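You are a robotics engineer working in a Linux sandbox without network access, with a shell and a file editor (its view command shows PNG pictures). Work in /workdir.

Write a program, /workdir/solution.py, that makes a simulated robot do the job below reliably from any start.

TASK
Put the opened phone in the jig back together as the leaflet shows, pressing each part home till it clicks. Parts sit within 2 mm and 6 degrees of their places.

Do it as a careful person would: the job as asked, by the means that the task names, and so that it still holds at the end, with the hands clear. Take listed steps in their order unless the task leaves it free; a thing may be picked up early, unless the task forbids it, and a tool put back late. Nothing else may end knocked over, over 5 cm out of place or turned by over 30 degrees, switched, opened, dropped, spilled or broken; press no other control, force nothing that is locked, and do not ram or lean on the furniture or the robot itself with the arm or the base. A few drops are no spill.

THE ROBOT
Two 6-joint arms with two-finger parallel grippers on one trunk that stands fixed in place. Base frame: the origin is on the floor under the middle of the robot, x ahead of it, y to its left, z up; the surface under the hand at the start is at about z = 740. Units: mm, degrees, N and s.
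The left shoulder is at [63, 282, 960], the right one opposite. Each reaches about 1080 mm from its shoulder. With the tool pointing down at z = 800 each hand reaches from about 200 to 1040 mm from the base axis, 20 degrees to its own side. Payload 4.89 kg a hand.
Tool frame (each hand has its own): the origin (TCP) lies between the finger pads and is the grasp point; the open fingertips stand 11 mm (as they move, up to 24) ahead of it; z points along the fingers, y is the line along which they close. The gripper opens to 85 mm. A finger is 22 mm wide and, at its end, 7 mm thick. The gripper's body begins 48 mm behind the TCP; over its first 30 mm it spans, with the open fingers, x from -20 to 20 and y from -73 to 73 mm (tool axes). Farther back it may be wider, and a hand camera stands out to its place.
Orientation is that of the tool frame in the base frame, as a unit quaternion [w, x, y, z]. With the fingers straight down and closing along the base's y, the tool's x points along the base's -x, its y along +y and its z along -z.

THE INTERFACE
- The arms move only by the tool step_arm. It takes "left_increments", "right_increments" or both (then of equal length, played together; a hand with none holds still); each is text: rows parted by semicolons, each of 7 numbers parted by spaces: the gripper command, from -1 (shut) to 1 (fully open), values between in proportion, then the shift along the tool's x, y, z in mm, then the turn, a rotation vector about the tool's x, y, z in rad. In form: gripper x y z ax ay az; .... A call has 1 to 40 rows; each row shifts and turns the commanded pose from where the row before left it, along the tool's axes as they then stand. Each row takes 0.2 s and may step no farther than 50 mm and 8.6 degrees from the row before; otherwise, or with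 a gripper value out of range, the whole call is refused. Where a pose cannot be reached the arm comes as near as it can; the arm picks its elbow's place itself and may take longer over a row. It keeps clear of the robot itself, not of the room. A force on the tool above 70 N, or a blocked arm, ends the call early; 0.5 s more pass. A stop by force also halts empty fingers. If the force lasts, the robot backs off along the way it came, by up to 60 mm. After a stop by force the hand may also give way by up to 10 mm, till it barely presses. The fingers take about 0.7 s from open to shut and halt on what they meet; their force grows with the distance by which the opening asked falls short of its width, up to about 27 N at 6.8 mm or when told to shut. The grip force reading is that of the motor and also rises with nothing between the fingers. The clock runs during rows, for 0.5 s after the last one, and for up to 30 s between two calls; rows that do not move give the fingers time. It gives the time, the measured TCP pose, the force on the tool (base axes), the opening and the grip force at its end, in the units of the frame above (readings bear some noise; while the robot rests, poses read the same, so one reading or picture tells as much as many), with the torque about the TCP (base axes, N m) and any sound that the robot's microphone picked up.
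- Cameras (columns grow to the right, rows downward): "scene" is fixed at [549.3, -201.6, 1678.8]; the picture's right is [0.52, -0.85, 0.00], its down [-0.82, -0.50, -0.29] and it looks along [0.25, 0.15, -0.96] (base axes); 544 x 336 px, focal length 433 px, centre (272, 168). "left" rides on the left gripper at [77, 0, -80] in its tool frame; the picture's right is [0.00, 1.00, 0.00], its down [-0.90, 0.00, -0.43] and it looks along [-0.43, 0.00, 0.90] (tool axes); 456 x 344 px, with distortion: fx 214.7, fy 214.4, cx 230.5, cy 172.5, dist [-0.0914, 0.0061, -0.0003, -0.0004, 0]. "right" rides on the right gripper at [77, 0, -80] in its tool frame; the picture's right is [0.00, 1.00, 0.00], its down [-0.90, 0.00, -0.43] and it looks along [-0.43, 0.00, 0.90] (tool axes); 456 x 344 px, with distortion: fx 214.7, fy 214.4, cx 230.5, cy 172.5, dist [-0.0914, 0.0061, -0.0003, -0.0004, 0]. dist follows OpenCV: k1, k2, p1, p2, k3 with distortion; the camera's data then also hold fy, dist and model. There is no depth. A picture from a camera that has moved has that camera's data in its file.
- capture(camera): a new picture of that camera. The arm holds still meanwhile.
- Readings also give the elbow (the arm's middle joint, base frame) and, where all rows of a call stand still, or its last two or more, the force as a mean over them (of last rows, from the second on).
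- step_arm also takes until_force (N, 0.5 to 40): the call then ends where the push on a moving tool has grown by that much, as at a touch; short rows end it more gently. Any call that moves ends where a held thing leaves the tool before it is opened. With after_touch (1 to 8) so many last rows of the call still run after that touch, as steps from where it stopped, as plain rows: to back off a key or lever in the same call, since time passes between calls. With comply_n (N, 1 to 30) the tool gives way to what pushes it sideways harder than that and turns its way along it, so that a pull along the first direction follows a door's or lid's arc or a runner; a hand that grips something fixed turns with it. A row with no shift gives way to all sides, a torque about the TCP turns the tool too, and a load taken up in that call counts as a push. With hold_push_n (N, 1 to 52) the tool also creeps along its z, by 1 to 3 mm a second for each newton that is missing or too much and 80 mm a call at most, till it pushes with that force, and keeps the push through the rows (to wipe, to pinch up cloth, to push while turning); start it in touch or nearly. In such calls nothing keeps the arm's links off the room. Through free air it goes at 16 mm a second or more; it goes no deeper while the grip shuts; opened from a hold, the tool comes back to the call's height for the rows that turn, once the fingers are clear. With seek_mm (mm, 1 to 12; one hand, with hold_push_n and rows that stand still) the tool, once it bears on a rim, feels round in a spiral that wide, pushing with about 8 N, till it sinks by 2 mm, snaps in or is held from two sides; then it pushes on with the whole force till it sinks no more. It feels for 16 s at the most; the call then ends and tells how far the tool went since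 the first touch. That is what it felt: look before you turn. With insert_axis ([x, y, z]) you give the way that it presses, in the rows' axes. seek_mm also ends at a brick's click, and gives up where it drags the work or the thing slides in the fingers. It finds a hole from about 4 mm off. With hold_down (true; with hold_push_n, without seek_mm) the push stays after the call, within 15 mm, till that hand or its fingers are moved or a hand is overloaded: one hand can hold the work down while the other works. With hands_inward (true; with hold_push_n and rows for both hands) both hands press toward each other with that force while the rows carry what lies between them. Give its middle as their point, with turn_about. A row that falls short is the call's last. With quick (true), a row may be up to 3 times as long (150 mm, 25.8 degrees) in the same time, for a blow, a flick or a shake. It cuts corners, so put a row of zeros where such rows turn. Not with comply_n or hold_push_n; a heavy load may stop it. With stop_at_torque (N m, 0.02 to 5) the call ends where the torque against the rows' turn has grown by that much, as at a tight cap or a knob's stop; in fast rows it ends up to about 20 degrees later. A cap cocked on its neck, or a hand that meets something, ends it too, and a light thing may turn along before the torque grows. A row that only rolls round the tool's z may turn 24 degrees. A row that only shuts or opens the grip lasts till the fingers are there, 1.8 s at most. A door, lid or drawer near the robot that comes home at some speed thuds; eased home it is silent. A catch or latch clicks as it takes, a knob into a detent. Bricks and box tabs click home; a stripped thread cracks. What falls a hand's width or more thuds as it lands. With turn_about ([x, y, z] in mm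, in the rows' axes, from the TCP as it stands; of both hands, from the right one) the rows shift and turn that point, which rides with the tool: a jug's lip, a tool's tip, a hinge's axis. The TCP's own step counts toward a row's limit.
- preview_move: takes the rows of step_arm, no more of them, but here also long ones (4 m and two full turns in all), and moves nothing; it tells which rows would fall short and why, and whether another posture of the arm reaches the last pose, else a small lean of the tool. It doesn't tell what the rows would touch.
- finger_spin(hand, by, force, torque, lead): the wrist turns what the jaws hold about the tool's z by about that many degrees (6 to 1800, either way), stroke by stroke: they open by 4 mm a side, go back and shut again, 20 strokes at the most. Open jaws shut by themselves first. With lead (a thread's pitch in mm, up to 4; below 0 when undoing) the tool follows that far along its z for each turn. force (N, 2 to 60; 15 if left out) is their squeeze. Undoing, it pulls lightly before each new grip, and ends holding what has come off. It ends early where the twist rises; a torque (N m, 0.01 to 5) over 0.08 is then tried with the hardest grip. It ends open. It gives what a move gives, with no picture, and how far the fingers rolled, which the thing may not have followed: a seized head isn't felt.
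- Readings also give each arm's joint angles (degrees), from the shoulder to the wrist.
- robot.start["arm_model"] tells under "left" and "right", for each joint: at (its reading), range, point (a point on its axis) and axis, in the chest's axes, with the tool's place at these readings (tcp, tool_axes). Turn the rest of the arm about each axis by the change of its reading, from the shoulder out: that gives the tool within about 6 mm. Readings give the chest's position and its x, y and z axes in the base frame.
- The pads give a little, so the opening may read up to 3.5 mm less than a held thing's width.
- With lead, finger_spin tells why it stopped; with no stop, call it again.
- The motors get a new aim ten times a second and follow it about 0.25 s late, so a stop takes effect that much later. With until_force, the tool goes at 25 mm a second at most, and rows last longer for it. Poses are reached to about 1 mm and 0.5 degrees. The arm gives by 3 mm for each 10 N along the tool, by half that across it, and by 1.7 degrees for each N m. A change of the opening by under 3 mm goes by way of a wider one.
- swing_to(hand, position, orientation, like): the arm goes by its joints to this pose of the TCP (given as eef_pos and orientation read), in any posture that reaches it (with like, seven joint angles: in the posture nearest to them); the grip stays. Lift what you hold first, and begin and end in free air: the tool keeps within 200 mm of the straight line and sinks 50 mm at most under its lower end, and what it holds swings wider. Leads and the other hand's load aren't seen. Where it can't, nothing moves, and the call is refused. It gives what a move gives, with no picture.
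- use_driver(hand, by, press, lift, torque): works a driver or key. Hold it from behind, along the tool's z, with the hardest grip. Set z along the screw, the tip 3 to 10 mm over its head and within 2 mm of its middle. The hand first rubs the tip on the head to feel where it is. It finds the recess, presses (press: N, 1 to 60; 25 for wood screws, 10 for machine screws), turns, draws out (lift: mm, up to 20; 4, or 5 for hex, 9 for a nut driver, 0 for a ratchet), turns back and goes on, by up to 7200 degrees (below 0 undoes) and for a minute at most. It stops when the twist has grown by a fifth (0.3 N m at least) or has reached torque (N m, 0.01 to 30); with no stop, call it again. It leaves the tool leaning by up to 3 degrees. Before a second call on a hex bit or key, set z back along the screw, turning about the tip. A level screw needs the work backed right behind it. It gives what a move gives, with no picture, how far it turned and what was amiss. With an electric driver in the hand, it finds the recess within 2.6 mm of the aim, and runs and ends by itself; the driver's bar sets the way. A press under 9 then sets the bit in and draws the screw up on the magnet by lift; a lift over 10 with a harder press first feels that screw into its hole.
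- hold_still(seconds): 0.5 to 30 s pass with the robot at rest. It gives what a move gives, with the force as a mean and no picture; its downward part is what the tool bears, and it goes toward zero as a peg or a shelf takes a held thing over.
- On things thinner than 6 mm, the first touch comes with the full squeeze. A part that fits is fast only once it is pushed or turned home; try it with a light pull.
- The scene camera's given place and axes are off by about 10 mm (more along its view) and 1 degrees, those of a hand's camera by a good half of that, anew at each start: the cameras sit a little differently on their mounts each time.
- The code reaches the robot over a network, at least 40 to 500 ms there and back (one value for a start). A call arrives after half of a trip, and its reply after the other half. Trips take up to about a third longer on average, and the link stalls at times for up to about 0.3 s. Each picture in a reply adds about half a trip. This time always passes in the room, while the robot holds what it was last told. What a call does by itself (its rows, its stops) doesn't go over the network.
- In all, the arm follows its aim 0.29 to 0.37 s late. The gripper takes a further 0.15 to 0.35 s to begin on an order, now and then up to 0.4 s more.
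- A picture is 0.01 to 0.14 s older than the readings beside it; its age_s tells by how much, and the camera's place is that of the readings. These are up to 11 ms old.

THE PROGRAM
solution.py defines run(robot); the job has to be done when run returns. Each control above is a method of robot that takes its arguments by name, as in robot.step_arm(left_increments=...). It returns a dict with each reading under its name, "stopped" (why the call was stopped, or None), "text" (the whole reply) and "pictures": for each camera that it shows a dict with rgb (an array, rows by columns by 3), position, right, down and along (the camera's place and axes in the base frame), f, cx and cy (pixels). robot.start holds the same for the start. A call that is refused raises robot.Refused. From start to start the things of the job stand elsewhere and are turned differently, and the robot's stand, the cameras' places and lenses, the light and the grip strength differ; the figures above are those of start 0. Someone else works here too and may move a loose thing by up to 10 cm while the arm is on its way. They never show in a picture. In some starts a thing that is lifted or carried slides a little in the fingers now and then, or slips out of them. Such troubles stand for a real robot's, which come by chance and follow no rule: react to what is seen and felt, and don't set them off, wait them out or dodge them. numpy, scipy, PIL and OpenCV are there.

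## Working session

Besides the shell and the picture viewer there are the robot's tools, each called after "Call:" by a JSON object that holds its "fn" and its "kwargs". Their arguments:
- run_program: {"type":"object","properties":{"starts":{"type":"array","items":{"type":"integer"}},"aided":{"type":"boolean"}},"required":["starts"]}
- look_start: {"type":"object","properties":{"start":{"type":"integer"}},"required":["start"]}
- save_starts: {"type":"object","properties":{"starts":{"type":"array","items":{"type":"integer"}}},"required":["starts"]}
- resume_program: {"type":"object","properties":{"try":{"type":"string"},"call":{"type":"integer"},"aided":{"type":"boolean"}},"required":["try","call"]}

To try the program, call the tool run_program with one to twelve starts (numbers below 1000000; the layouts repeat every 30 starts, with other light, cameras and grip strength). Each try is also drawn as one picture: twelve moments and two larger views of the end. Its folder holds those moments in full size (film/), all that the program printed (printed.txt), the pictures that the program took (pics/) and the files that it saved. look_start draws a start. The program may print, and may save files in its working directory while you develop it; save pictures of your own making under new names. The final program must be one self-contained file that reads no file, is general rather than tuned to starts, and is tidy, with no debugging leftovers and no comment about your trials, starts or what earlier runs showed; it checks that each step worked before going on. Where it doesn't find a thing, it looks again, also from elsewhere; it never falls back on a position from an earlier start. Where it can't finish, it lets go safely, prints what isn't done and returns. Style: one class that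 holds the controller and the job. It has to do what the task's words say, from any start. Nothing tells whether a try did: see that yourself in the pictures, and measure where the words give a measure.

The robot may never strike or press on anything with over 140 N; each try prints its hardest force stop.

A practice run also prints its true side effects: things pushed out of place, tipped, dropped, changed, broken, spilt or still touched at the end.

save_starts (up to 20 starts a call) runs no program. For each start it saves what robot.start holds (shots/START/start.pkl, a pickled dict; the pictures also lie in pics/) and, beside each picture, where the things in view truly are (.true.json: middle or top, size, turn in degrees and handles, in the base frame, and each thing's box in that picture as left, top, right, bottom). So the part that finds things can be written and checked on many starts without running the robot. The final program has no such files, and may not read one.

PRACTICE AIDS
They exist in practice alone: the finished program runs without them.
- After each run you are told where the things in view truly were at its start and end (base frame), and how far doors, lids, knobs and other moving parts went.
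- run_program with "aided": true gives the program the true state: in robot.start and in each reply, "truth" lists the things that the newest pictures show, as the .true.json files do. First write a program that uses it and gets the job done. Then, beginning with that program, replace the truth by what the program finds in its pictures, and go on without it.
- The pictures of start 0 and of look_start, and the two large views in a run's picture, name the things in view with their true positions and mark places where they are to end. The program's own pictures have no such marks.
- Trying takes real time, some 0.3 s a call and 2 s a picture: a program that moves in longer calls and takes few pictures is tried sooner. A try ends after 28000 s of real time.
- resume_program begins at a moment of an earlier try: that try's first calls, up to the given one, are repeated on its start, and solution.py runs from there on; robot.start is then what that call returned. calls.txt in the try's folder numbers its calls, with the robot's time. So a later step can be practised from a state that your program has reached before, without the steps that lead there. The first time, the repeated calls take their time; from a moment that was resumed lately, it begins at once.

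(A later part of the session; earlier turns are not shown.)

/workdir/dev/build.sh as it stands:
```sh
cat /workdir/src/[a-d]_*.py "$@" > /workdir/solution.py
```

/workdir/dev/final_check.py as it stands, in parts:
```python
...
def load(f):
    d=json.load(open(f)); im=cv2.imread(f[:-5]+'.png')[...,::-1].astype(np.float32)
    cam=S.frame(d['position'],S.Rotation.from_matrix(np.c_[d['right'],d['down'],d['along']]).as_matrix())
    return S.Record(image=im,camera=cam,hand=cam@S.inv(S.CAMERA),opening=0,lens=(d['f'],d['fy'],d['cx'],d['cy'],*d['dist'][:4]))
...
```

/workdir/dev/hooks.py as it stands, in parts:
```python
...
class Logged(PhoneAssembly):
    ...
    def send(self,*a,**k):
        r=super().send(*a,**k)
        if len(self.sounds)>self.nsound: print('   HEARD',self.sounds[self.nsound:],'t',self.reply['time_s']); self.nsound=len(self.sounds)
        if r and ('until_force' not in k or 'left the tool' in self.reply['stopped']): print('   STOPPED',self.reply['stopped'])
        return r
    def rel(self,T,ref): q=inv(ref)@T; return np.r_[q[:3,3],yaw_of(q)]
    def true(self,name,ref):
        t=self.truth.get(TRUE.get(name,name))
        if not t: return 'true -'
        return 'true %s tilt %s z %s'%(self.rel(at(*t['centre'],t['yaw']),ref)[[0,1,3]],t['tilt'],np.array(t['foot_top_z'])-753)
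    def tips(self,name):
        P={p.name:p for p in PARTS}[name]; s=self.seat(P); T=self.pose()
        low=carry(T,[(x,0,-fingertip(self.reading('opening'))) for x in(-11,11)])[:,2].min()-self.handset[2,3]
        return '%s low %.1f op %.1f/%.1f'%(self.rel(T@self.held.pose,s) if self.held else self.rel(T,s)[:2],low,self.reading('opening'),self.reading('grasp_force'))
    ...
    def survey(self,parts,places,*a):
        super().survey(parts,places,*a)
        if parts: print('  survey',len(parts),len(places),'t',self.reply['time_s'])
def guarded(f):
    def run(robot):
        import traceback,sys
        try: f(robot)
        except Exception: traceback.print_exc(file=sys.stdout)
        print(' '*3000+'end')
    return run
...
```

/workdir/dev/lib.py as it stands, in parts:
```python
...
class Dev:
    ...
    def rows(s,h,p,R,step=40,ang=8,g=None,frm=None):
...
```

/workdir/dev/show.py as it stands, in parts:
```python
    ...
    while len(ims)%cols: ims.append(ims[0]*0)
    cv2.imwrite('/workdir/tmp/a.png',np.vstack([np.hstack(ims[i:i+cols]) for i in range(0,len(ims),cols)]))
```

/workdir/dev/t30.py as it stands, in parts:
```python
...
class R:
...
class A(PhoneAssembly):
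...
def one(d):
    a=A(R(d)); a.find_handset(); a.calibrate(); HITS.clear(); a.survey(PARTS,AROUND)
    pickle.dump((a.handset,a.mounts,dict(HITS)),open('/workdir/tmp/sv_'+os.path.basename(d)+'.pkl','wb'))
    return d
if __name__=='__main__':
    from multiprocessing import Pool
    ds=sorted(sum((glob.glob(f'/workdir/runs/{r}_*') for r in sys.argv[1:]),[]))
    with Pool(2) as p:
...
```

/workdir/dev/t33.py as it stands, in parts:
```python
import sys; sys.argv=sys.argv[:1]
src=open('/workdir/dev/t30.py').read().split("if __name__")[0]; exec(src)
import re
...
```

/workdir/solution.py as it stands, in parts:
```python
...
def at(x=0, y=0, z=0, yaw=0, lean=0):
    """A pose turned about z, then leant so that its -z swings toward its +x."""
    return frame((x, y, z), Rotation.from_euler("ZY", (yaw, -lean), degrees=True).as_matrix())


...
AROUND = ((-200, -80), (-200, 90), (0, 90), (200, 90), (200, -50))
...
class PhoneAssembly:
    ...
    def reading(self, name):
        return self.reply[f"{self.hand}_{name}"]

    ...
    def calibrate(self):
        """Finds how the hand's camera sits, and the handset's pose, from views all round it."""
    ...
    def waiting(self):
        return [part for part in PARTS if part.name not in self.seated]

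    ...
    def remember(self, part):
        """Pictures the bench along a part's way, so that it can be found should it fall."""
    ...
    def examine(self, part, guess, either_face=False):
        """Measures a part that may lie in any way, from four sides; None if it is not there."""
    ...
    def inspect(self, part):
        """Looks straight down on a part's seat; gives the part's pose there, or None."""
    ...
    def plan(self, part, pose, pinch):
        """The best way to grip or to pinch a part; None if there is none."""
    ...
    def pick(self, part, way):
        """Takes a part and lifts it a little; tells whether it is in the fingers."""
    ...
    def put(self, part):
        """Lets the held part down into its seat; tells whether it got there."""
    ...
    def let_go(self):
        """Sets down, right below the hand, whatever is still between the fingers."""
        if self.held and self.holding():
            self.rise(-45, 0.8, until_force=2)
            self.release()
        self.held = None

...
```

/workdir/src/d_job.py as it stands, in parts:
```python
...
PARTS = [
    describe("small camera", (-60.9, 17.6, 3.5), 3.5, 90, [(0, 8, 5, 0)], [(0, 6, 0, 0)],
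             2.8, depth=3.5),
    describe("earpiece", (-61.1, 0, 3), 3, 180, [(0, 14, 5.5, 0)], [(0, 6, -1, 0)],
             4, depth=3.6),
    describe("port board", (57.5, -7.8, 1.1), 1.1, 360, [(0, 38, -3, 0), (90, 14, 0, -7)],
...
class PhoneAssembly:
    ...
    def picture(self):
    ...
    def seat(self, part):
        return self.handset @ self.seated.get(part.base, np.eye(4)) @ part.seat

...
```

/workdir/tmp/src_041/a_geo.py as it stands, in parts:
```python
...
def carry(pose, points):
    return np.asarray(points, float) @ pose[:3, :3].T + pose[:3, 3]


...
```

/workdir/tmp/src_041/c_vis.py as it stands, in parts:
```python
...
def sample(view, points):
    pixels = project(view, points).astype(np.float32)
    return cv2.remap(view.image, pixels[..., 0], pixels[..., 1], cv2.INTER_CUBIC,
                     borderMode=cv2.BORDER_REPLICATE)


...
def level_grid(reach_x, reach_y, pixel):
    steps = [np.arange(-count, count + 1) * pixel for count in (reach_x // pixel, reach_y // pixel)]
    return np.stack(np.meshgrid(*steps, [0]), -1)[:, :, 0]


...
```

View /workdir/tmp/check_041_0.png

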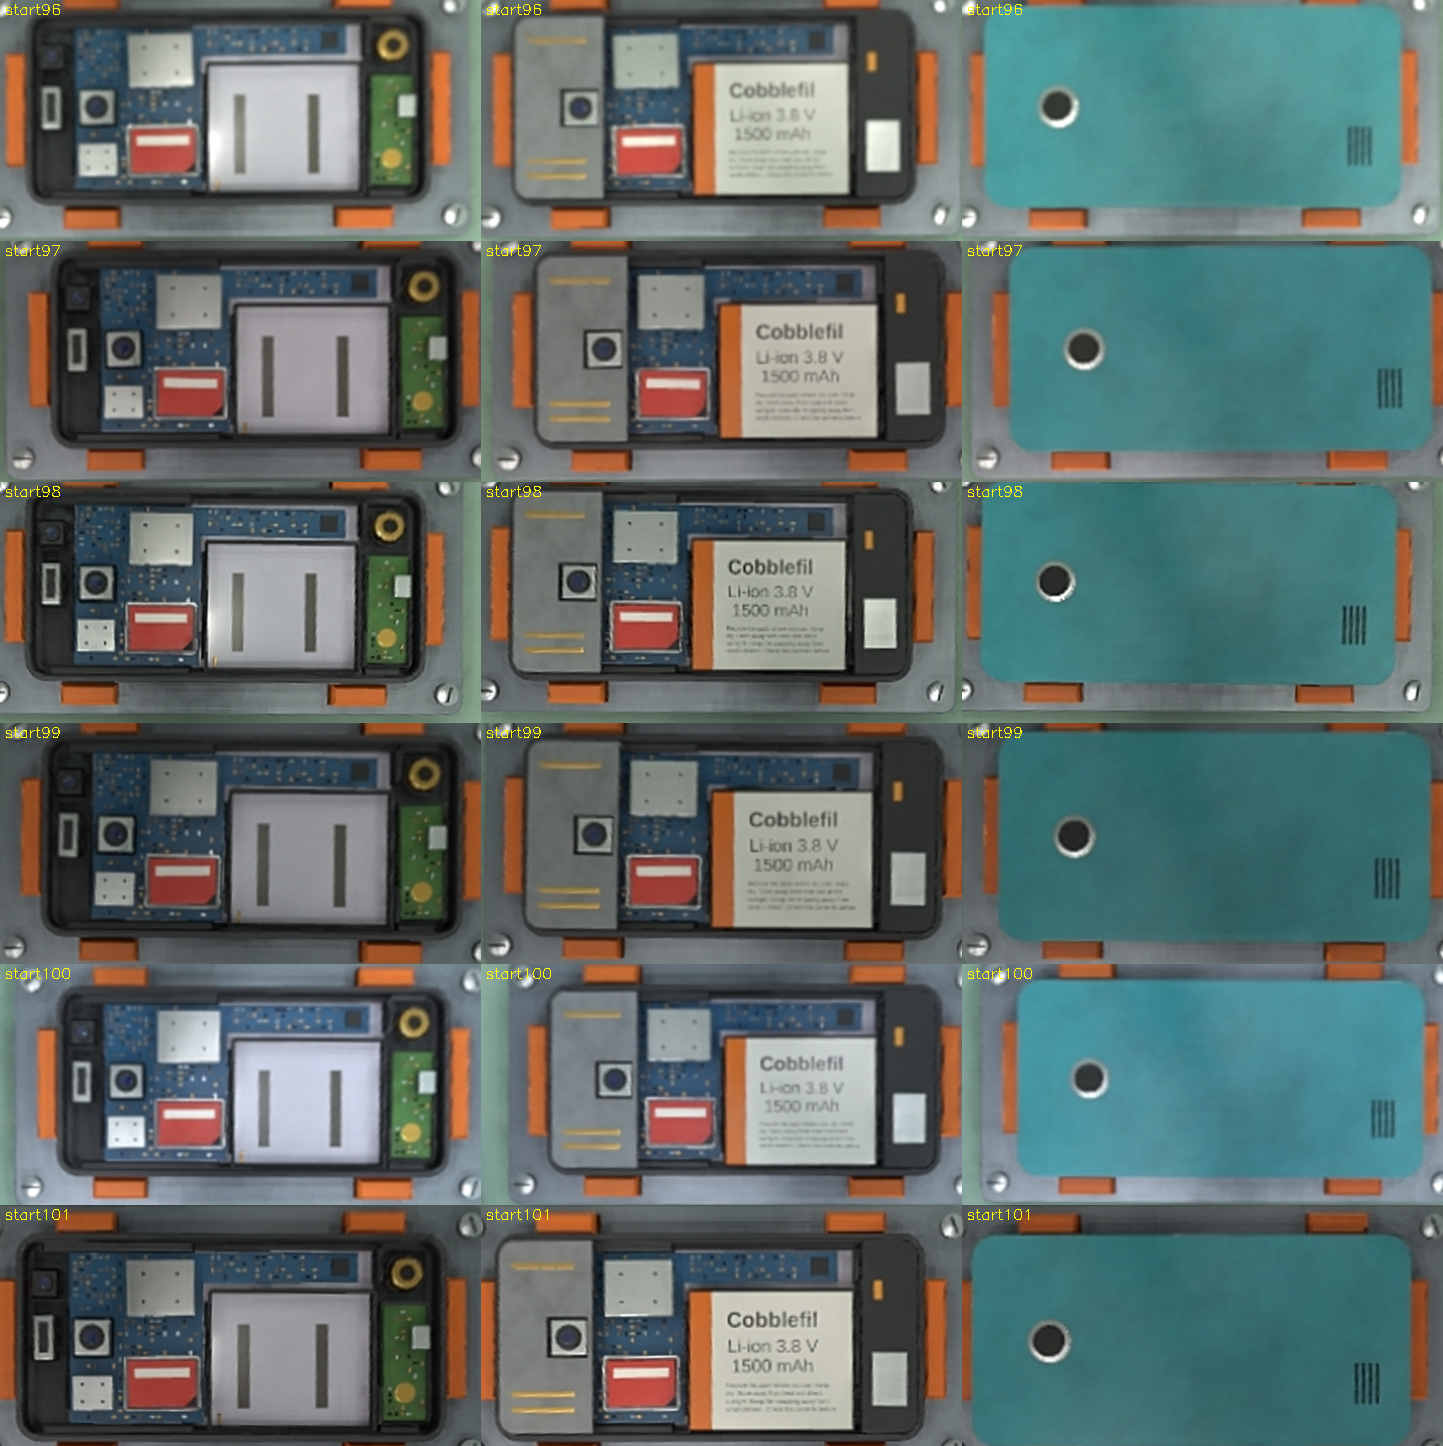

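View /workdir/tmp/check_041_1.png

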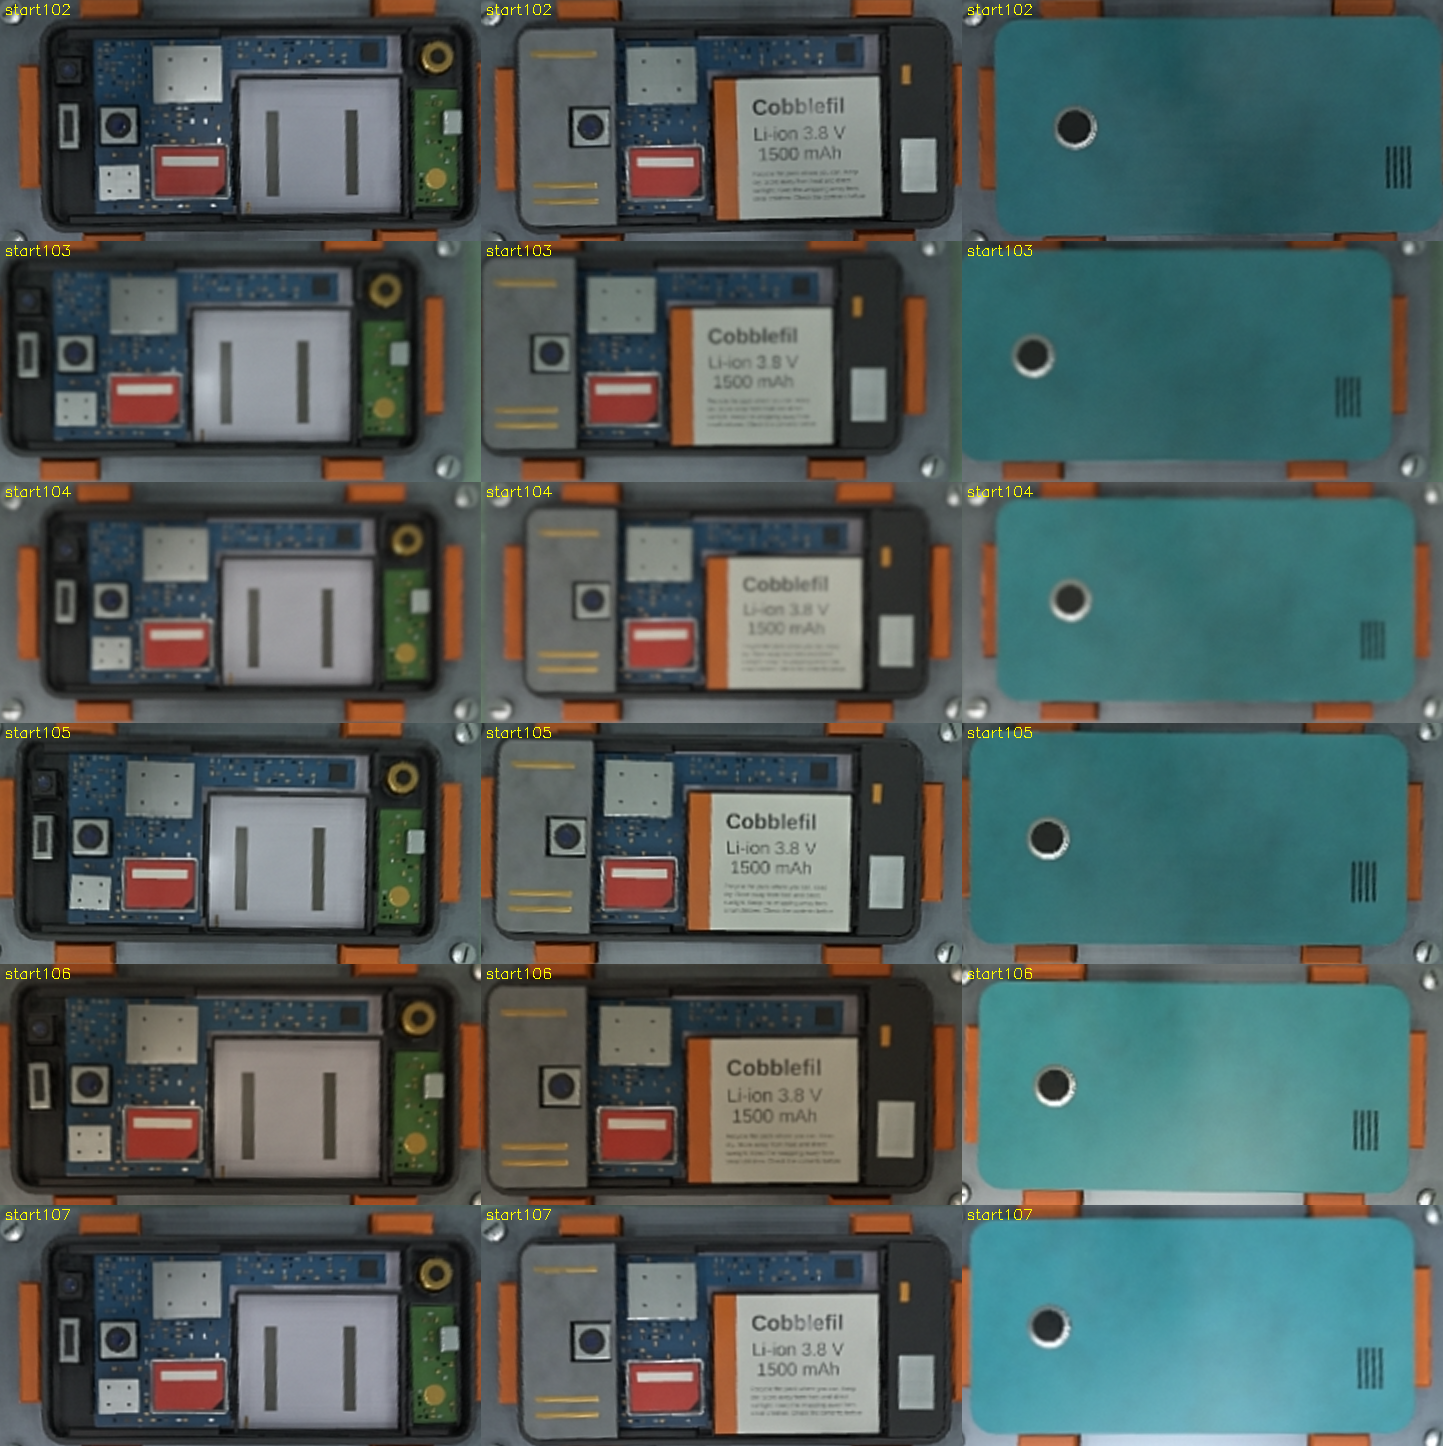

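View /workdir/tmp/extra_041_start104_11.png

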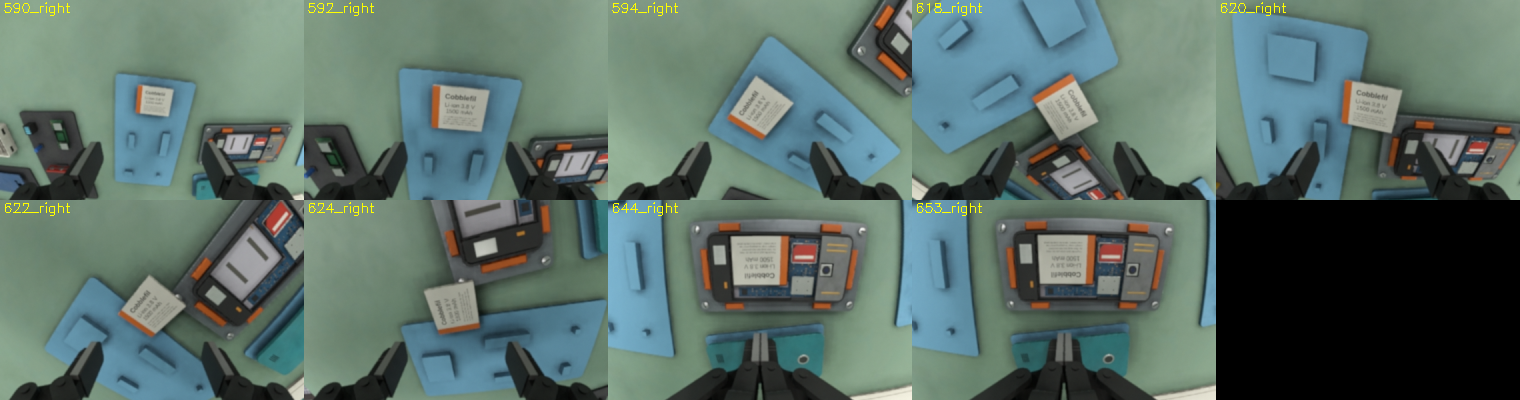

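Call:
{"fn": "run_program", "kwargs": {"starts": [108,109,110,111,112,113,5003,20417,77781,310256,654329,987670]}}

```text
start 108: the program ran to its end; ended at 911 s after 612 calls; force stops 0; side effects: none; picture: runs/042_start108/film.png
truly, at the start (base frame, mm): green port board middle [879.0, -219.0, 755.0], turned -31.0 degrees; blue main board middle [546.0, 133.0, 754.0], turned 34.0 degrees; large shield can middle [557.0, 56.0, 753.0], turned -56.0 degrees; small shield can middle [608.0, 92.0, 753.0], turned -56.0 degrees; large camera middle [680.0, 218.0, 755.0], turned -56.0 degrees; sim card middle [922.0, -150.0, 753.0], turned -31.0 degrees; grey camera cover middle [622.0, 186.0, 752.0], turned -56.0 degrees; black loudspeaker middle [827.0, -189.0, 753.0], turned -31.0 degrees; orange-tipped battery middle [811.0, -276.0, 756.0], turned 149.0 degrees; teal back cover middle [816.0, 30.0, 758.0], turned -42.0 degrees; blue parts rest middle [609.0, 144.0, 746.0], turned -56.0 degrees; open handset middle [742.0, -50.0, 754.0], turned -45.0 degrees
truly, at the end (base frame, mm): green port board middle [777.0, -96.0, 755.0], turned -45.0 degrees; blue main board middle [738.0, -45.0, 754.0], turned -45.0 degrees; large shield can middle [737.0, -22.0, 755.0], turned -45.0 degrees; small shield can middle [698.0, -30.0, 755.0], turned -45.0 degrees; grey camera cover middle [706.0, -12.0, 757.0], turned -45.0 degrees; black loudspeaker middle [783.0, -90.0, 757.0], turned -45.0 degrees; orange-tipped battery middle [751.0, -69.0, 756.0], turned -45.0 degrees; teal back cover middle [742.0, -49.0, 758.0], turned -45.0 degrees

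start 109: the program ran to its end; ended at 989 s after 620 calls; force stops 0; side effects: none; picture: runs/042_start109/film.png
truly, at the start (base frame, mm): earpiece middle [660.0, 75.0, 755.0], turned -37.0 degrees; small camera middle [689.0, 121.0, 755.0], turned -37.0 degrees; green port board middle [927.0, -178.0, 755.0], turned -29.0 degrees; blue main board middle [549.0, 38.0, 754.0], turned 53.0 degrees; large shield can middle [585.0, -31.0, 753.0], turned -37.0 degrees; small shield can middle [621.0, 20.0, 753.0], turned -37.0 degrees; large camera middle [648.0, 162.0, 755.0], turned -37.0 degrees; sim card middle [969.0, -107.0, 753.0], turned -29.0 degrees; grey camera cover middle [603.0, 113.0, 752.0], turned -37.0 degrees; black loudspeaker middle [875.0, -148.0, 753.0], turned -29.0 degrees; orange-tipped battery middle [860.0, -235.0, 756.0], turned 151.0 degrees; teal back cover middle [835.0, 34.0, 758.0], turned -47.0 degrees; blue parts rest middle [605.0, 69.0, 746.0], turned -37.0 degrees; phone leaflet middle [947.0, 177.0, 873.0], turned -46.0 degrees; charger board middle [967.0, -313.0, 757.0], turned -45.0 degrees; blue parts rest middle [835.0, 34.0, 749.0], turned -47.0 degrees
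truly, at the end (base frame, mm): earpiece middle [699.0, -6.0, 755.0], turned -45.0 degrees; green port board middle [777.0, -95.0, 755.0], turned -46.0 degrees; blue main board middle [738.0, -46.0, 754.0], turned -46.0 degrees; large shield can middle [738.0, -22.0, 755.0], turned -45.0 degrees; small shield can middle [698.0, -30.0, 755.0], turned -47.0 degrees; large camera middle [711.0, -17.0, 756.0], turned 44.0 degrees; sim card middle [716.0, -44.0, 755.0], turned -45.0 degrees; grey camera cover middle [706.0, -12.0, 757.0], turned -45.0 degrees; black loudspeaker middle [783.0, -90.0, 757.0], turned -46.0 degrees; orange-tipped battery middle [751.0, -69.0, 756.0], turned -45.0 degrees; teal back cover middle [742.0, -49.0, 758.0], turned -45.0 degrees

start 110: the program ran to its end; ended at 1130 s after 582 calls; force stops 0; side effects: none; picture: runs/042_start110/film.png
truly, at the start (base frame, mm): green port board middle [931.0, -171.0, 755.0], turned -39.0 degrees; blue main board middle [523.0, 56.0, 754.0], turned 66.0 degrees; large shield can middle [574.0, -3.0, 753.0], turned -24.0 degrees; small shield can middle [597.0, 54.0, 753.0], turned -24.0 degrees; large camera middle [591.0, 199.0, 755.0], turned -24.0 degrees; grey camera cover middle [559.0, 141.0, 752.0], turned -24.0 degrees; black loudspeaker middle [884.0, -133.0, 753.0], turned -39.0 degrees; orange-tipped battery middle [855.0, -216.0, 756.0], turned 141.0 degrees; teal back cover middle [810.0, 39.0, 758.0], turned -42.0 degrees; blue parts rest middle [570.0, 99.0, 746.0], turned -24.0 degrees; open handset middle [742.0, -50.0, 754.0], turned -45.0 degrees
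truly, at the end (base frame, mm): green port board middle [778.0, -96.0, 755.0], turned -45.0 degrees; blue main board middle [739.0, -46.0, 754.0], turned -44.0 degrees; large shield can middle [738.0, -22.0, 755.0], turned -45.0 degrees; small shield can middle [698.0, -31.0, 755.0], turned -44.0 degrees; large camera middle [711.0, -18.0, 756.0], turned 46.0 degrees; grey camera cover middle [706.0, -13.0, 757.0], turned -45.0 degrees; black loudspeaker middle [784.0, -91.0, 757.0], turned -45.0 degrees; orange-tipped battery middle [751.0, -69.0, 756.0], turned -45.0 degrees; teal back cover middle [743.0, -50.0, 758.0], turned -45.0 degrees

start 111: the program ran to its end; ended at 934 s after 657 calls; force stops 0; side effects: none; picture: runs/042_start111/film.png
truly, at the start (base frame, mm): green port board middle [917.0, -213.0, 755.0], turned -47.0 degrees; blue main board middle [547.0, 28.0, 754.0], turned 59.0 degrees; large shield can middle [590.0, -37.0, 753.0], turned -31.0 degrees; small shield can middle [620.0, 17.0, 753.0], turned -31.0 degrees; large camera middle [634.0, 161.0, 755.0], turned -31.0 degrees; sim card middle [978.0, -158.0, 753.0], turned -47.0 degrees; grey camera cover middle [594.0, 108.0, 752.0], turned -31.0 degrees; black loudspeaker middle [876.0, -169.0, 753.0], turned -47.0 degrees; orange-tipped battery middle [836.0, -248.0, 756.0], turned 133.0 degrees; teal back cover middle [851.0, 16.0, 758.0], turned -37.0 degrees; blue parts rest middle [600.0, 64.0, 746.0], turned -31.0 degrees; open handset middle [742.0, -50.0, 754.0], turned -45.0 degrees
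truly, at the end (base frame, mm): green port board middle [778.0, -96.0, 755.0], turned -45.0 degrees; blue main board middle [739.0, -46.0, 754.0], turned -44.0 degrees; large shield can middle [738.0, -22.0, 755.0], turned -43.0 degrees; small shield can middle [698.0, -31.0, 755.0], turned -43.0 degrees; large camera middle [711.0, -18.0, 756.0], turned 46.0 degrees; grey camera cover middle [706.0, -13.0, 757.0], turned -45.0 degrees; black loudspeaker middle [784.0, -91.0, 757.0], turned -45.0 degrees; orange-tipped battery middle [752.0, -69.0, 756.0], turned -45.0 degrees; teal back cover middle [743.0, -50.0, 758.0], turned -45.0 degrees

start 112: the program ran to its end; ended at 1039 s after 631 calls; force stops 0; side effects: none; picture: runs/042_start112/film.png
truly, at the start (base frame, mm): earpiece middle [608.0, 94.0, 755.0], turned -36.0 degrees; small camera middle [637.0, 140.0, 755.0], turned -36.0 degrees; green port board middle [885.0, -250.0, 755.0], turned -51.0 degrees; blue main board middle [498.0, 54.0, 754.0], turned 54.0 degrees; large shield can middle [536.0, -14.0, 753.0], turned -36.0 degrees; small shield can middle [570.0, 38.0, 753.0], turned -36.0 degrees; large camera middle [595.0, 180.0, 755.0], turned -36.0 degrees; sim card middle [950.0, -200.0, 753.0], turned -51.0 degrees; grey camera cover middle [551.0, 130.0, 752.0], turned -36.0 degrees; black loudspeaker middle [847.0, -204.0, 753.0], turned -51.0 degrees; orange-tipped battery middle [801.0, -279.0, 756.0], turned 129.0 degrees; teal back cover middle [819.0, 45.0, 758.0], turned -49.0 degrees; blue parts rest middle [554.0, 86.0, 746.0], turned -36.0 degrees; phone leaflet middle [927.0, 192.0, 873.0], turned -50.0 degrees; open handset middle [742.0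, -50.0, 754.0], turned -45.0 degrees; blue parts rest middle [819.0, 45.0, 749.0], turned -49.0 degrees
truly, at the end (base frame, mm): earpiece middle [699.0, -6.0, 755.0], turned -45.0 degrees; small camera middle [712.0, 6.0, 755.0], turned 45.0 degrees; green port board middle [777.0, -96.0, 755.0], turned -45.0 degrees; blue main board middle [738.0, -46.0, 754.0], turned -45.0 degrees; large shield can middle [737.0, -22.0, 755.0], turned -45.0 degrees; small shield can middle [697.0, -31.0, 755.0], turned -63.0 degrees; large camera middle [710.0, -18.0, 756.0], turned 46.0 degrees; sim card middle [715.0, -44.0, 755.0], turned -44.0 degrees; grey camera cover middle [705.0, -13.0, 757.0], turned -45.0 degrees; black loudspeaker middle [783.0, -91.0, 757.0], turned -45.0 degrees; orange-tipped battery middle [751.0, -69.0, 756.0], turned -45.0 degrees; teal back cover middle [742.0, -50.0, 758.0], turned -45.0 degrees
The small can has clicked, but looks off its place.

start 113: the program ran to its end; ended at 1083 s after 660 calls; force stops 0; side effects: none; picture: runs/042_start113/film.png
truly, at the start (base frame, mm): earpiece middle [626.0, 90.0, 755.0], turned -50.0 degrees; green port board middle [898.0, -224.0, 755.0], turned -52.0 degrees; blue main board middle [510.0, 78.0, 754.0], turned 40.0 degrees; large shield can middle [529.0, 3.0, 753.0], turned -50.0 degrees; small shield can middle [575.0, 44.0, 753.0], turned -50.0 degrees; large camera middle [633.0, 177.0, 755.0], turned -50.0 degrees; sim card middle [963.0, -174.0, 753.0], turned -52.0 degrees; grey camera cover middle [579.0, 139.0, 752.0], turned -50.0 degrees; black loudspeaker middle [860.0, -176.0, 753.0], turned -52.0 degrees; orange-tipped battery middle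 [814.0, -251.0, 756.0], turned 128.0 degrees; teal back cover middle [813.0, 59.0, 758.0], turned -34.0 degrees; phone leaflet middle [899.0, 210.0, 873.0], turned -46.0 degrees; open handset middle [742.0, -50.0, 754.0], turned -45.0 degrees; blue parts rest middle [571.0, 96.0, 746.0], turned -50.0 degrees; blue parts rest middle [881.0, -199.0, 746.0], turned -52.0 degrees; blue parts rest middle [813.0, 59.0, 749.0], turned -34.0 degrees
truly, at the end (base frame, mm): earpiece middle [699.0, -6.0, 755.0], turned -50.0 degrees; green port board middle [777.0, -96.0, 755.0], turned -44.0 degrees; blue main board middle [738.0, -45.0, 754.0], turned -45.0 degrees; large shield can middle [737.0, -22.0, 755.0], turned -44.0 degrees; small shield can middle [698.0, -31.0, 755.0], turned -42.0 degrees; large camera middle [710.0, -18.0, 756.0], turned -135.0 degrees; sim card middle [716.0, -44.0, 755.0], turned -43.0 degrees; grey camera cover middle [705.0, -13.0, 757.0], turned -45.0 degrees; black loudspeaker middle [783.0, -90.0, 757.0], turned -45.0 degrees; orange-tipped battery middle [751.0, -69.0, 756.0], turned -45.0 degrees; teal back cover middle [742.0, -49.0, 758.0], turned -45.0 degrees

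start 5003: the program ran to its end; ended at 961 s after 662 calls; force stops 0; side effects: none; picture: runs/042_start5003/film.png
truly, at the start (base frame, mm): earpiece middle [626.0, 90.0, 755.0], turned -50.0 degrees; green port board middle [898.0, -224.0, 755.0], turned -52.0 degrees; blue main board middle [510.0, 78.0, 754.0], turned 40.0 degrees; large shield can middle [529.0, 3.0, 753.0], turned -50.0 degrees; small shield can middle [575.0, 44.0, 753.0], turned -50.0 degrees; large camera middle [633.0, 177.0, 755.0], turned -50.0 degrees; sim card middle [963.0, -174.0, 753.0], turned -52.0 degrees; grey camera cover middle [579.0, 139.0, 752.0], turned -50.0 degrees; black loudspeaker middle [860.0, -176.0, 753.0], turned -52.0 degrees; orange-tipped battery middle [814.0, -251.0, 756.0], turned 128.0 degrees; teal back cover middle [813.0, 59.0, 758.0], turned -34.0 degrees; open handset middle [742.0, -50.0, 754.0], turned -45.0 degrees; blue parts rest middle [571.0, 96.0, 746.0], turned -50.0 degrees; blue parts rest middle [881.0, -199.0, 746.0], turned -52.0 degrees; phone leaflet middle [899.0, 210.0, 873.0], turned -46.0 degrees; blue parts rest middle [813.0, 59.0, 749.0], turned -34.0 degrees
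truly, at the end (base frame, mm): earpiece middle [700.0, -7.0, 755.0], turned -45.0 degrees; green port board middle [778.0, -96.0, 755.0], turned -46.0 degrees; blue main board middle [739.0, -46.0, 754.0], turned -45.0 degrees; large shield can middle [738.0, -22.0, 755.0], turned -44.0 degrees; small shield can middle [698.0, -31.0, 755.0], turned -44.0 degrees; large camera middle [711.0, -18.0, 756.0], turned -135.0 degrees; grey camera cover middle [706.0, -13.0, 757.0], turned -45.0 degrees; black loudspeaker middle [784.0, -91.0, 757.0], turned -45.0 degrees; orange-tipped battery middle [752.0, -69.0, 756.0], turned -45.0 degrees; teal back cover middle [743.0, -50.0, 758.0], turned -46.0 degrees

start 20417: the program ran to its end; ended at 994 s after 624 calls; force stops 0; side effects: none; picture: runs/042_start20417/film.png
truly, at the start (base frame, mm): earpiece middle [710.0, 131.0, 755.0], turned -62.0 degrees; green port board middle [879.0, -220.0, 755.0], turned -36.0 degrees; blue main board middle [594.0, 144.0, 754.0], turned 28.0 degrees; large shield can middle [597.0, 66.0, 753.0], turned -62.0 degrees; small shield can middle [651.0, 97.0, 753.0], turned -62.0 degrees; large camera middle [735.0, 215.0, 755.0], turned -62.0 degrees; sim card middle [930.0, -156.0, 753.0], turned -36.0 degrees; grey camera cover middle [674.0, 189.0, 752.0], turned -62.0 degrees; black loudspeaker middle [831.0, -185.0, 753.0], turned -36.0 degrees; orange-tipped battery middle [806.0, -269.0, 756.0], turned 144.0 degrees; teal back cover middle [914.0, 1.0, 758.0], turned -42.0 degrees; blue parts rest middle [657.0, 149.0, 746.0], turned -62.0 degrees; blue parts rest middle [856.0, -201.0, 746.0], turned -36.0 degrees; charger board middle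 [967.0, -313.0, 757.0], turned -45.0 degrees; open handset middle [742.0, -50.0, 754.0], turned -45.0 degrees; level display middle [996.0, -362.0, 756.0], turned -45.0 degrees
truly, at the end (base frame, mm): teal back cover middle [743.0, -50.0, 758.0], turned -45.0 degrees

start 77781: the program ran to its end; ended at 1159 s after 652 calls; force stops 0; side effects: none; picture: runs/042_start77781/film.png
truly, at the start (base frame, mm): earpiece middle [654.0, 76.0, 755.0], turned -31.0 degrees; small camera middle [679.0, 124.0, 755.0], turned -31.0 degrees; green port board middle [917.0, -213.0, 755.0], turned -47.0 degrees; blue main board middle [547.0, 28.0, 754.0], turned 59.0 degrees; large shield can middle [590.0, -37.0, 753.0], turned -31.0 degrees; small shield can middle [620.0, 17.0, 753.0], turned -31.0 degrees; large camera middle [634.0, 161.0, 755.0], turned -31.0 degrees; sim card middle [978.0, -158.0, 753.0], turned -47.0 degrees; grey camera cover middle [594.0, 108.0, 752.0], turned -31.0 degrees; black loudspeaker middle [876.0, -169.0, 753.0], turned -47.0 degrees; orange-tipped battery middle [836.0, -248.0, 756.0], turned 133.0 degrees; teal back cover middle [851.0, 16.0, 758.0], turned -37.0 degrees; blue parts rest middle [600.0, 64.0, 746.0], turned -31.0 degrees; open handset middle [742.0, -50.0, 754.0], turned -45.0 degrees; blue parts rest middle [898.0, -190.0, 746.0], turned -47.0 degrees; charger board middle [967.0, -313.0, 757.0], turned -45.0 degrees
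truly, at the end (base frame, mm): earpiece middle [700.0, -7.0, 755.0], turned -45.0 degrees; green port board middle [778.0, -96.0, 755.0], turned -45.0 degrees; blue main board middle [739.0, -46.0, 754.0], turned -45.0 degrees; large shield can middle [738.0, -22.0, 755.0], turned -45.0 degrees; small shield can middle [698.0, -31.0, 755.0], turned -45.0 degrees; large camera middle [711.0, -18.0, 756.0], turned 45.0 degrees; grey camera cover middle [706.0, -13.0, 757.0], turned -45.0 degrees; black loudspeaker middle [784.0, -91.0, 757.0], turned -45.0 degrees; orange-tipped battery middle [752.0, -69.0, 756.0], turned -45.0 degrees; teal back cover middle [743.0, -50.0, 758.0], turned -45.0 degrees

start 310256: the program ran to its end; ended at 1033 s after 634 calls; force stops 0; side effects: none; picture: runs/042_start310256/film.png
truly, at the start (base frame, mm): green port board middle [900.0, -243.0, 755.0], turned -54.0 degrees; blue main board middle [583.0, 94.0, 754.0], turned 56.0 degrees; large shield can middle [623.0, 27.0, 753.0], turned -34.0 degrees; small shield can middle [656.0, 80.0, 753.0], turned -34.0 degrees; large camera middle [675.0, 224.0, 755.0], turned -34.0 degrees; sim card middle [968.0, -196.0, 753.0], turned -54.0 degrees; grey camera cover middle [633.0, 172.0, 752.0], turned -34.0 degrees; black loudspeaker middle [865.0, -194.0, 753.0], turned -54.0 degrees; orange-tipped battery middle [816.0, -267.0, 756.0], turned 126.0 degrees; teal back cover middle [851.0, 38.0, 758.0], turned -20.0 degrees; blue parts rest middle [637.0, 128.0, 746.0], turned -34.0 degrees; open handset middle [742.0, -50.0, 754.0], turned -45.0 degrees; phone leaflet middle [961.0, 199.0, 873.0], turned -46.0 degrees; blue parts rest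 middle [851.0, 38.0, 749.0], turned -20.0 degrees
truly, at the end (base frame, mm): green port board middle [778.0, -96.0, 755.0], turned -44.0 degrees; blue main board middle [739.0, -45.0, 754.0], turned -45.0 degrees; large shield can middle [738.0, -22.0, 755.0], turned -46.0 degrees; small shield can middle [698.0, -30.0, 755.0], turned -44.0 degrees; large camera middle [711.0, -18.0, 756.0], turned 45.0 degrees; grey camera cover middle [706.0, -13.0, 757.0], turned -45.0 degrees; black loudspeaker middle [784.0, -90.0, 757.0], turned -46.0 degrees; orange-tipped battery middle [752.0, -69.0, 756.0], turned -45.0 degrees; teal back cover middle [743.0, -49.0, 758.0], turned -45.0 degrees

start 654329: the program ran to its end; ended at 898 s after 619 calls; force stops 0; side effects: none; picture: runs/042_start654329/film.png
truly, at the start (base frame, mm): green port board middle [915.0, -207.0, 755.0], turned -46.0 degrees; blue main board middle [560.0, 104.0, 754.0], turned 50.0 degrees; large shield can middle [593.0, 33.0, 753.0], turned -40.0 degrees; small shield can middle [631.0, 82.0, 753.0], turned -40.0 degrees; large camera middle [664.0, 223.0, 755.0], turned -40.0 degrees; sim card middle [975.0, -151.0, 753.0], turned -46.0 degrees; grey camera cover middle [617.0, 176.0, 752.0], turned -40.0 degrees; black loudspeaker middle [873.0, -164.0, 753.0], turned -46.0 degrees; orange-tipped battery middle [834.0, -243.0, 756.0], turned 134.0 degrees; teal back cover middle [848.0, 3.0, 758.0], turned -64.0 degrees; blue parts rest middle [617.0, 132.0, 746.0], turned -40.0 degrees; open handset middle [742.0, -50.0, 754.0], turned -45.0 degrees
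truly, at the end (base frame, mm): green port board middle [777.0, -96.0, 755.0], turned -47.0 degrees; blue main board middle [739.0, -45.0, 754.0], turned -45.0 degrees; large shield can middle [737.0, -22.0, 755.0], turned -45.0 degrees; small shield can middle [698.0, -30.0, 755.0], turned -44.0 degrees; large camera middle [711.0, -18.0, 756.0], turned 46.0 degrees; grey camera cover middle [706.0, -13.0, 757.0], turned -45.0 degrees; black loudspeaker middle [783.0, -90.0, 757.0], turned -45.0 degrees; orange-tipped battery middle [751.0, -69.0, 756.0], turned -45.0 degrees; teal back cover middle [742.0, -49.0, 758.0], turned -45.0 degrees

start 987670: the program ran to its end; ended at 1237 s after 655 calls; force stops 0; side effects: none; picture: runs/042_start987670/film.png
truly, at the start (base frame, mm): earpiece middle [675.0, 93.0, 755.0], turned -34.0 degrees; small camera middle [701.0, 140.0, 755.0], turned -34.0 degrees; green port board middle [867.0, -219.0, 755.0], turned -57.0 degrees; blue main board middle [566.0, 50.0, 754.0], turned 56.0 degrees; large shield can middle [605.0, -17.0, 753.0], turned -34.0 degrees; small shield can middle [638.0, 35.0, 753.0], turned -34.0 degrees; large camera middle [658.0, 179.0, 755.0], turned -34.0 degrees; sim card middle [937.0, -176.0, 753.0], turned -57.0 degrees; grey camera cover middle [616.0, 128.0, 752.0], turned -34.0 degrees; black loudspeaker middle [834.0, -168.0, 753.0], turned -57.0 degrees; orange-tipped battery middle [781.0, -238.0, 756.0], turned 123.0 degrees; teal back cover middle [834.0, 42.0, 758.0], turned -45.0 degrees; open handset middle [742.0, -49.0, 754.0], turned -45.0 degrees; blue parts rest middle [852.0, -192.0, 746.0], turned -57.0 degrees; phone leaflet middle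 [940.0, 179.0, 873.0], turned -49.0 degrees; blue parts rest middle [620.0, 84.0, 746.0], turned -34.0 degrees
truly, at the end (base frame, mm): earpiece middle [700.0, -7.0, 755.0], turned -47.0 degrees; small camera middle [712.0, 6.0, 755.0], turned 46.0 degrees; blue main board middle [739.0, -46.0, 754.0], turned -45.0 degrees; large shield can middle [738.0, -22.0, 755.0], turned -45.0 degrees; small shield can middle [698.0, -30.0, 755.0], turned -45.0 degrees; large camera middle [711.0, -18.0, 756.0], turned 46.0 degrees; sim card middle [716.0, -44.0, 755.0], turned -44.0 degrees; grey camera cover middle [706.0, -13.0, 757.0], turned -45.0 degrees; black loudspeaker middle [784.0, -90.0, 757.0], turned -44.0 degrees; teal back cover middle [743.0, -50.0, 758.0], turned -45.0 degrees
```

```bash
cd /workdir && python3 dev/extra.py 042; python3 - <<'EOF'
import glob,os,json,cv2,numpy as np
d='runs/042_start112'
fs=sorted([f for f in glob.glob(d+'/pics/*right.json') if '/000_' not in f],key=lambda f:int(os.path.basename(f).split('_')[0]))
print([os.path.basename(f)[:3] for f in fs[50:72]])
calls=[l.split() for l in open(d+'/calls.txt')]
caps=[i for i,c in enumerate(calls) if c[-1]=='capture']
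for k in range(56,70): print(os.path.basename(fs[k])[:3],calls[caps[k]][:2],json.load(open(fs[k]))['position'])
EOF
```

```text
042_start108 nominal
042_start109 nominal
042_start110 nominal
042_start111 parts 13 pre 14 {'main board': 9} left pics 0
042_start112 parts 13 pre 14 {'small can': 12} left pics 0
042_start113 parts 13 pre 14 {'small can': 13} left pics 0
042_start5003 nominal
042_start20417 parts 13 pre 14 {'large camera': 16, 'battery': 12, 'back cover': 7} left pics 11
042_start77781 nominal
042_start310256 nominal
042_start654329 nominal
042_start987670 nominal
['268', '270', '302', '309', '312', '314', '316', '318', '320', '322', '351', '353', '355', '357', '359', '371', '373', '375', '377', '379', '382', '384']
316 ['275', '452.7'] [590.8, -52.4, 953.0]
318 ['277', '454.9'] [519.8, -16.8, 956.6]
320 ['279', '457.5'] [553.1, -15.9, 877.2]
322 ['281', '460.7'] [517.5, 25.6, 877.6]
351 ['308', '503.6'] [697.9, -32.7, 886.3]
353 ['310', '506.9'] [719.2, -82.1, 878.9]
355 ['312', '509.9'] [672.3, -79.9, 879.5]
357 ['314', '513.2'] [643.8, -33.5, 879.4]
359 ['316', '516.1'] [662.1, 9.8, 880.1]
371 ['327', '543.2'] [698.2, -31.8, 886.3]
373 ['329', '546.0'] [604.0, -205.5, 954.5]
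375 ['331', '548.4'] [689.9, -105.1, 953.3]
377 ['333', '550.6'] [593.0, -74.2, 954.2]
379 ['335', '552.7'] [481.3, -65.1, 956.0]
```

```bash
cd /workdir && cat > dev/crop.py <<'EOF'
"""crop.py run part pic pic ... : rectified crops round a part's seat from a clean run"""
import sys; args=sys.argv[1:]
exec(open('/workdir/dev/t30.py').read().split("if __name__")[0])
P={p.name:p for p in PARTS}; rows=[]
for arg in args:
    run,name,first,n=arg.split(':'); d='/workdir/runs/'+run; f='/workdir/tmp/sv_'+run+'.pkl'
    if not os.path.exists(f): one(d)
    a=A(R(d)); a.handset,a.mounts,hits=pickle.load(open(f,'rb')); a.seated['main board']=P['main board'].seat
    ids=[os.path.basename(f).split('_')[0] for f in a.robot.fs]
    a.robot.i=ids.index(first) if first[0]!='#' else int(first[1:]); ims=[]
    for k in range(int(n)):
        v=a.picture(); g=carry(a.seat(P[name]),level_grid(20,20,1/6-1e-9))[::-1]
        im=sample(v,np.ascontiguousarray(g)).clip(0,255).astype(np.uint8)[...,::-1].copy(); cv2.putText(im,run[9:]+' '+ids[a.robot.i-1],(2,12),0,0.45,(0,255,255),1); ims.append(im)
    rows.append(np.hstack(ims))
w=max(r.shape[1] for r in rows)
cv2.imwrite('/workdir/tmp/a.png',np.vstack([np.pad(r,((0,0),(0,w-r.shape[1]),(0,0))) for r in rows]))
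EOF
python3 dev/crop.py "042_start112:small can:351:6" "042_start113:small can:#60:7"; sed -n 281,328p runs/042_start112/calls.txt | tr '\n' ';' | sed 's/ s step_arm//g'
```

```text
281 460.7 s capture;282 463.0;283 464.2;284 465.6;285 467.4;286 468.7;287 470.0;288 471.3;289 472.5;290 473.8;291 475.6;292 478.2;293 480.4;294 482.7;295 485.0;296 486.4;297 487.6;298 489.0;299 490.3;300 491.5;301 492.8;302 495.1;303 496.4;304 497.6;305 500.1;306 501.7;307 503.4;308 503.6 s capture;309 506.8;310 506.9 s capture;311 509.7;312 509.9 s capture;313 513.0;314 513.2 s capture;315 516.0;316 516.1 s capture;317 525.4;318 526.5;319 527.7;320 529.0;321 530.2;322 533.8;323 535.6;324 537.9;325 539.3;326 543.0;327 543.2 s capture;328 545.8;
```

View /workdir/tmp/a.png

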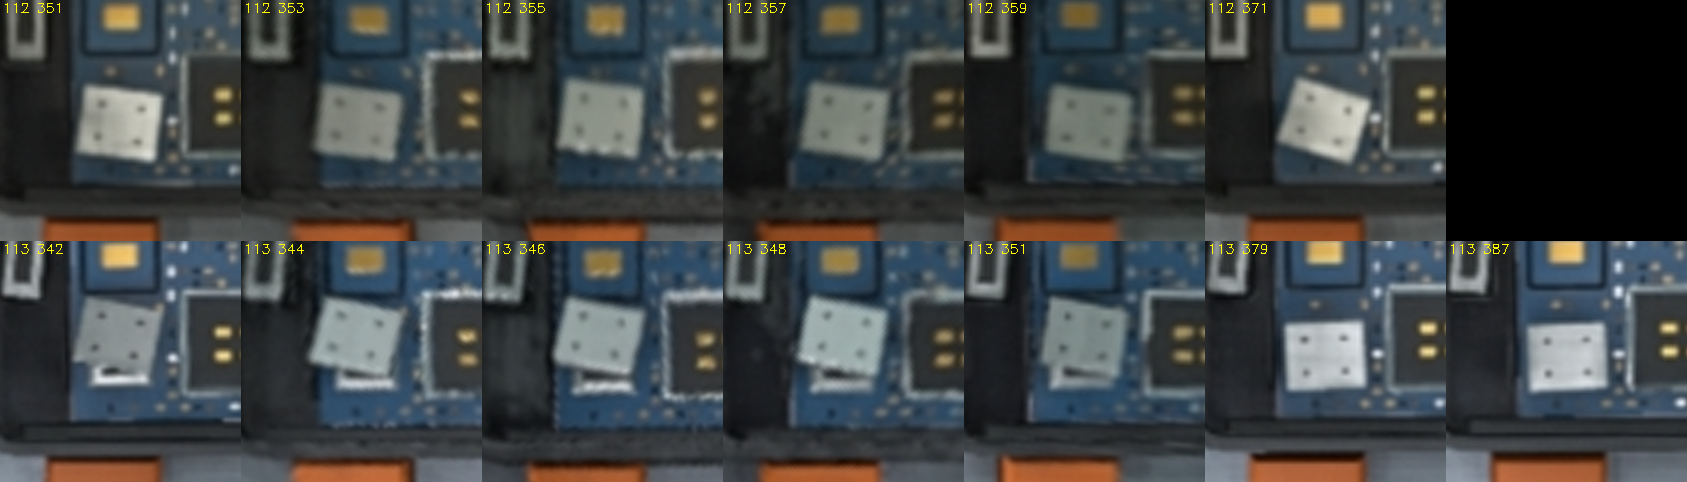

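```bash
cd /workdir && cp solution.py tmp/solution_042.py && cat > dev/x14.py <<'EOF'

class X(Logged):
    def fingers(self,o,**k):
        super().fingers(o,**k); self.picture()
        print('    fingers %.1f'%o,k,self.tips('small can'),'f',self.reading('ft_force'),self.true('small can',self.seat(PARTS[5])))
    def run(self):
        self.hand='right'; self.handset=at(742.4,-49.8,753,-45)
        for p in PARTS[:5]: self.seated[p.name]=p.seat
        self.sounds=['snap']*5
        self.calibrate(); self.survey(self.waiting(),AROUND)
        part=PARTS[5]; self.sightings[part.name]=[self.seat(part)]; self.remember(part); self.tried=[(np.eye(4),np.zeros(3))]
        for k in range(4):
            pose=self.examine(part,self.seat(part))
            way=self.plan(part,pose,k<2); print('way',self.rel(way.lies@way.grip,self.seat(part)),way.width)
            ok=self.pick(part,way); print('picked',ok,self.reading('ft_force'),self.sounds[5:])
            if ok: self.put(part); self.inspect(part); break
            self.let_go()
    def rise(self,height,stride=40,**o):
        if self.held and height==8 and stride==3:
            for i in range(8):
                s=self.send([np.array([0,0,1.,0,0,0])]+[np.zeros(6)]*3); print('    lift',i,self.tips('small can'),self.reading('ft_force'))
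                if s: return s
            return False
        return super().rise(height,stride,**o)
run=guarded(lambda robot:X(robot).run())
EOF
sh dev/build.sh dev/hooks.py dev/x14.py
```

```text
(no output)
```

Call:
{"fn": "resume_program", "kwargs": {"try": "042_start112", "call": 308, "aided": true}}

```text
start 112: the program ran to its end; ended at 693 s after 106 calls; force stops 0; side effects: none; picture: runs/043_start112/film.png
truly, at the start (base frame, mm): earpiece middle [608.0, 94.0, 755.0], turned -36.0 degrees; small camera middle [637.0, 140.0, 755.0], turned -36.0 degrees; green port board middle [885.0, -250.0, 755.0], turned -51.0 degrees; blue main board middle [498.0, 54.0, 754.0], turned 54.0 degrees; large shield can middle [536.0, -14.0, 753.0], turned -36.0 degrees; small shield can middle [570.0, 38.0, 753.0], turned -36.0 degrees; large camera middle [595.0, 180.0, 755.0], turned -36.0 degrees; sim card middle [950.0, -200.0, 753.0], turned -51.0 degrees; grey camera cover middle [551.0, 130.0, 752.0], turned -36.0 degrees; black loudspeaker middle [847.0, -204.0, 753.0], turned -51.0 degrees; orange-tipped battery middle [801.0, -279.0, 756.0], turned 129.0 degrees; teal back cover middle [819.0, 45.0, 758.0], turned -49.0 degrees; blue parts rest middle [554.0, 86.0, 746.0], turned -36.0 degrees; phone leaflet middle [927.0, 192.0, 873.0], turned -50.0 degrees; open handset middle [742.0, -50.0, 754.0], turned -45.0 degrees; blue parts rest middle [819.0, 45.0, 749.0], turned -49.0 degrees
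truly, at the end (base frame, mm): earpiece middle [699.0, -6.0, 755.0], turned -45.0 degrees; small camera middle [712.0, 6.0, 755.0], turned 45.0 degrees; green port board middle [777.0, -96.0, 755.0], turned -46.0 degrees; blue main board middle [739.0, -45.0, 754.0], turned -45.0 degrees; large shield can middle [536.0, -14.0, 753.0], turned -36.0 degrees; small shield can middle [698.0, -30.0, 757.0], turned -63.0 degrees; large camera middle [595.0, 180.0, 755.0], turned -36.0 degrees; sim card middle [950.0, -200.0, 753.0], turned -51.0 degrees; grey camera cover middle [551.0, 130.0, 752.0], turned -36.0 degrees; black loudspeaker middle [847.0, -204.0, 753.0], turned -51.0 degrees; orange-tipped battery middle [801.0, -279.0, 756.0], turned 129.0 degrees; teal back cover middle [819.0, 45.0, 758.0], turned -49.0 degrees; open handset middle [742.0, -49.0, 754.0], turned -45.0 degrees; blue parts rest middle [819.0, 45.0, 749.0], turned -49.0 degrees; blue parts rest middle [554.0, 86.0, 746.0], turned -36.0 degrees; blue parts rest middle [867.0, -226.0, 746.0], turned -51.0 degrees
                                                                                                                                                                                                                                                                                                                                                                                                                                                                                                                                                                                                                                                                                                                                                                                                                                                                                                                                                                                                                                                                                                                                                                                                                                                                                                                                          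                                                                                                                                                                                                                                                                                                                                                                                                                                                                                                                                                                                                                                                                                                                                                                                                                                                                                                                                                                                                                                                                                                                                                                                                                                                      end
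```

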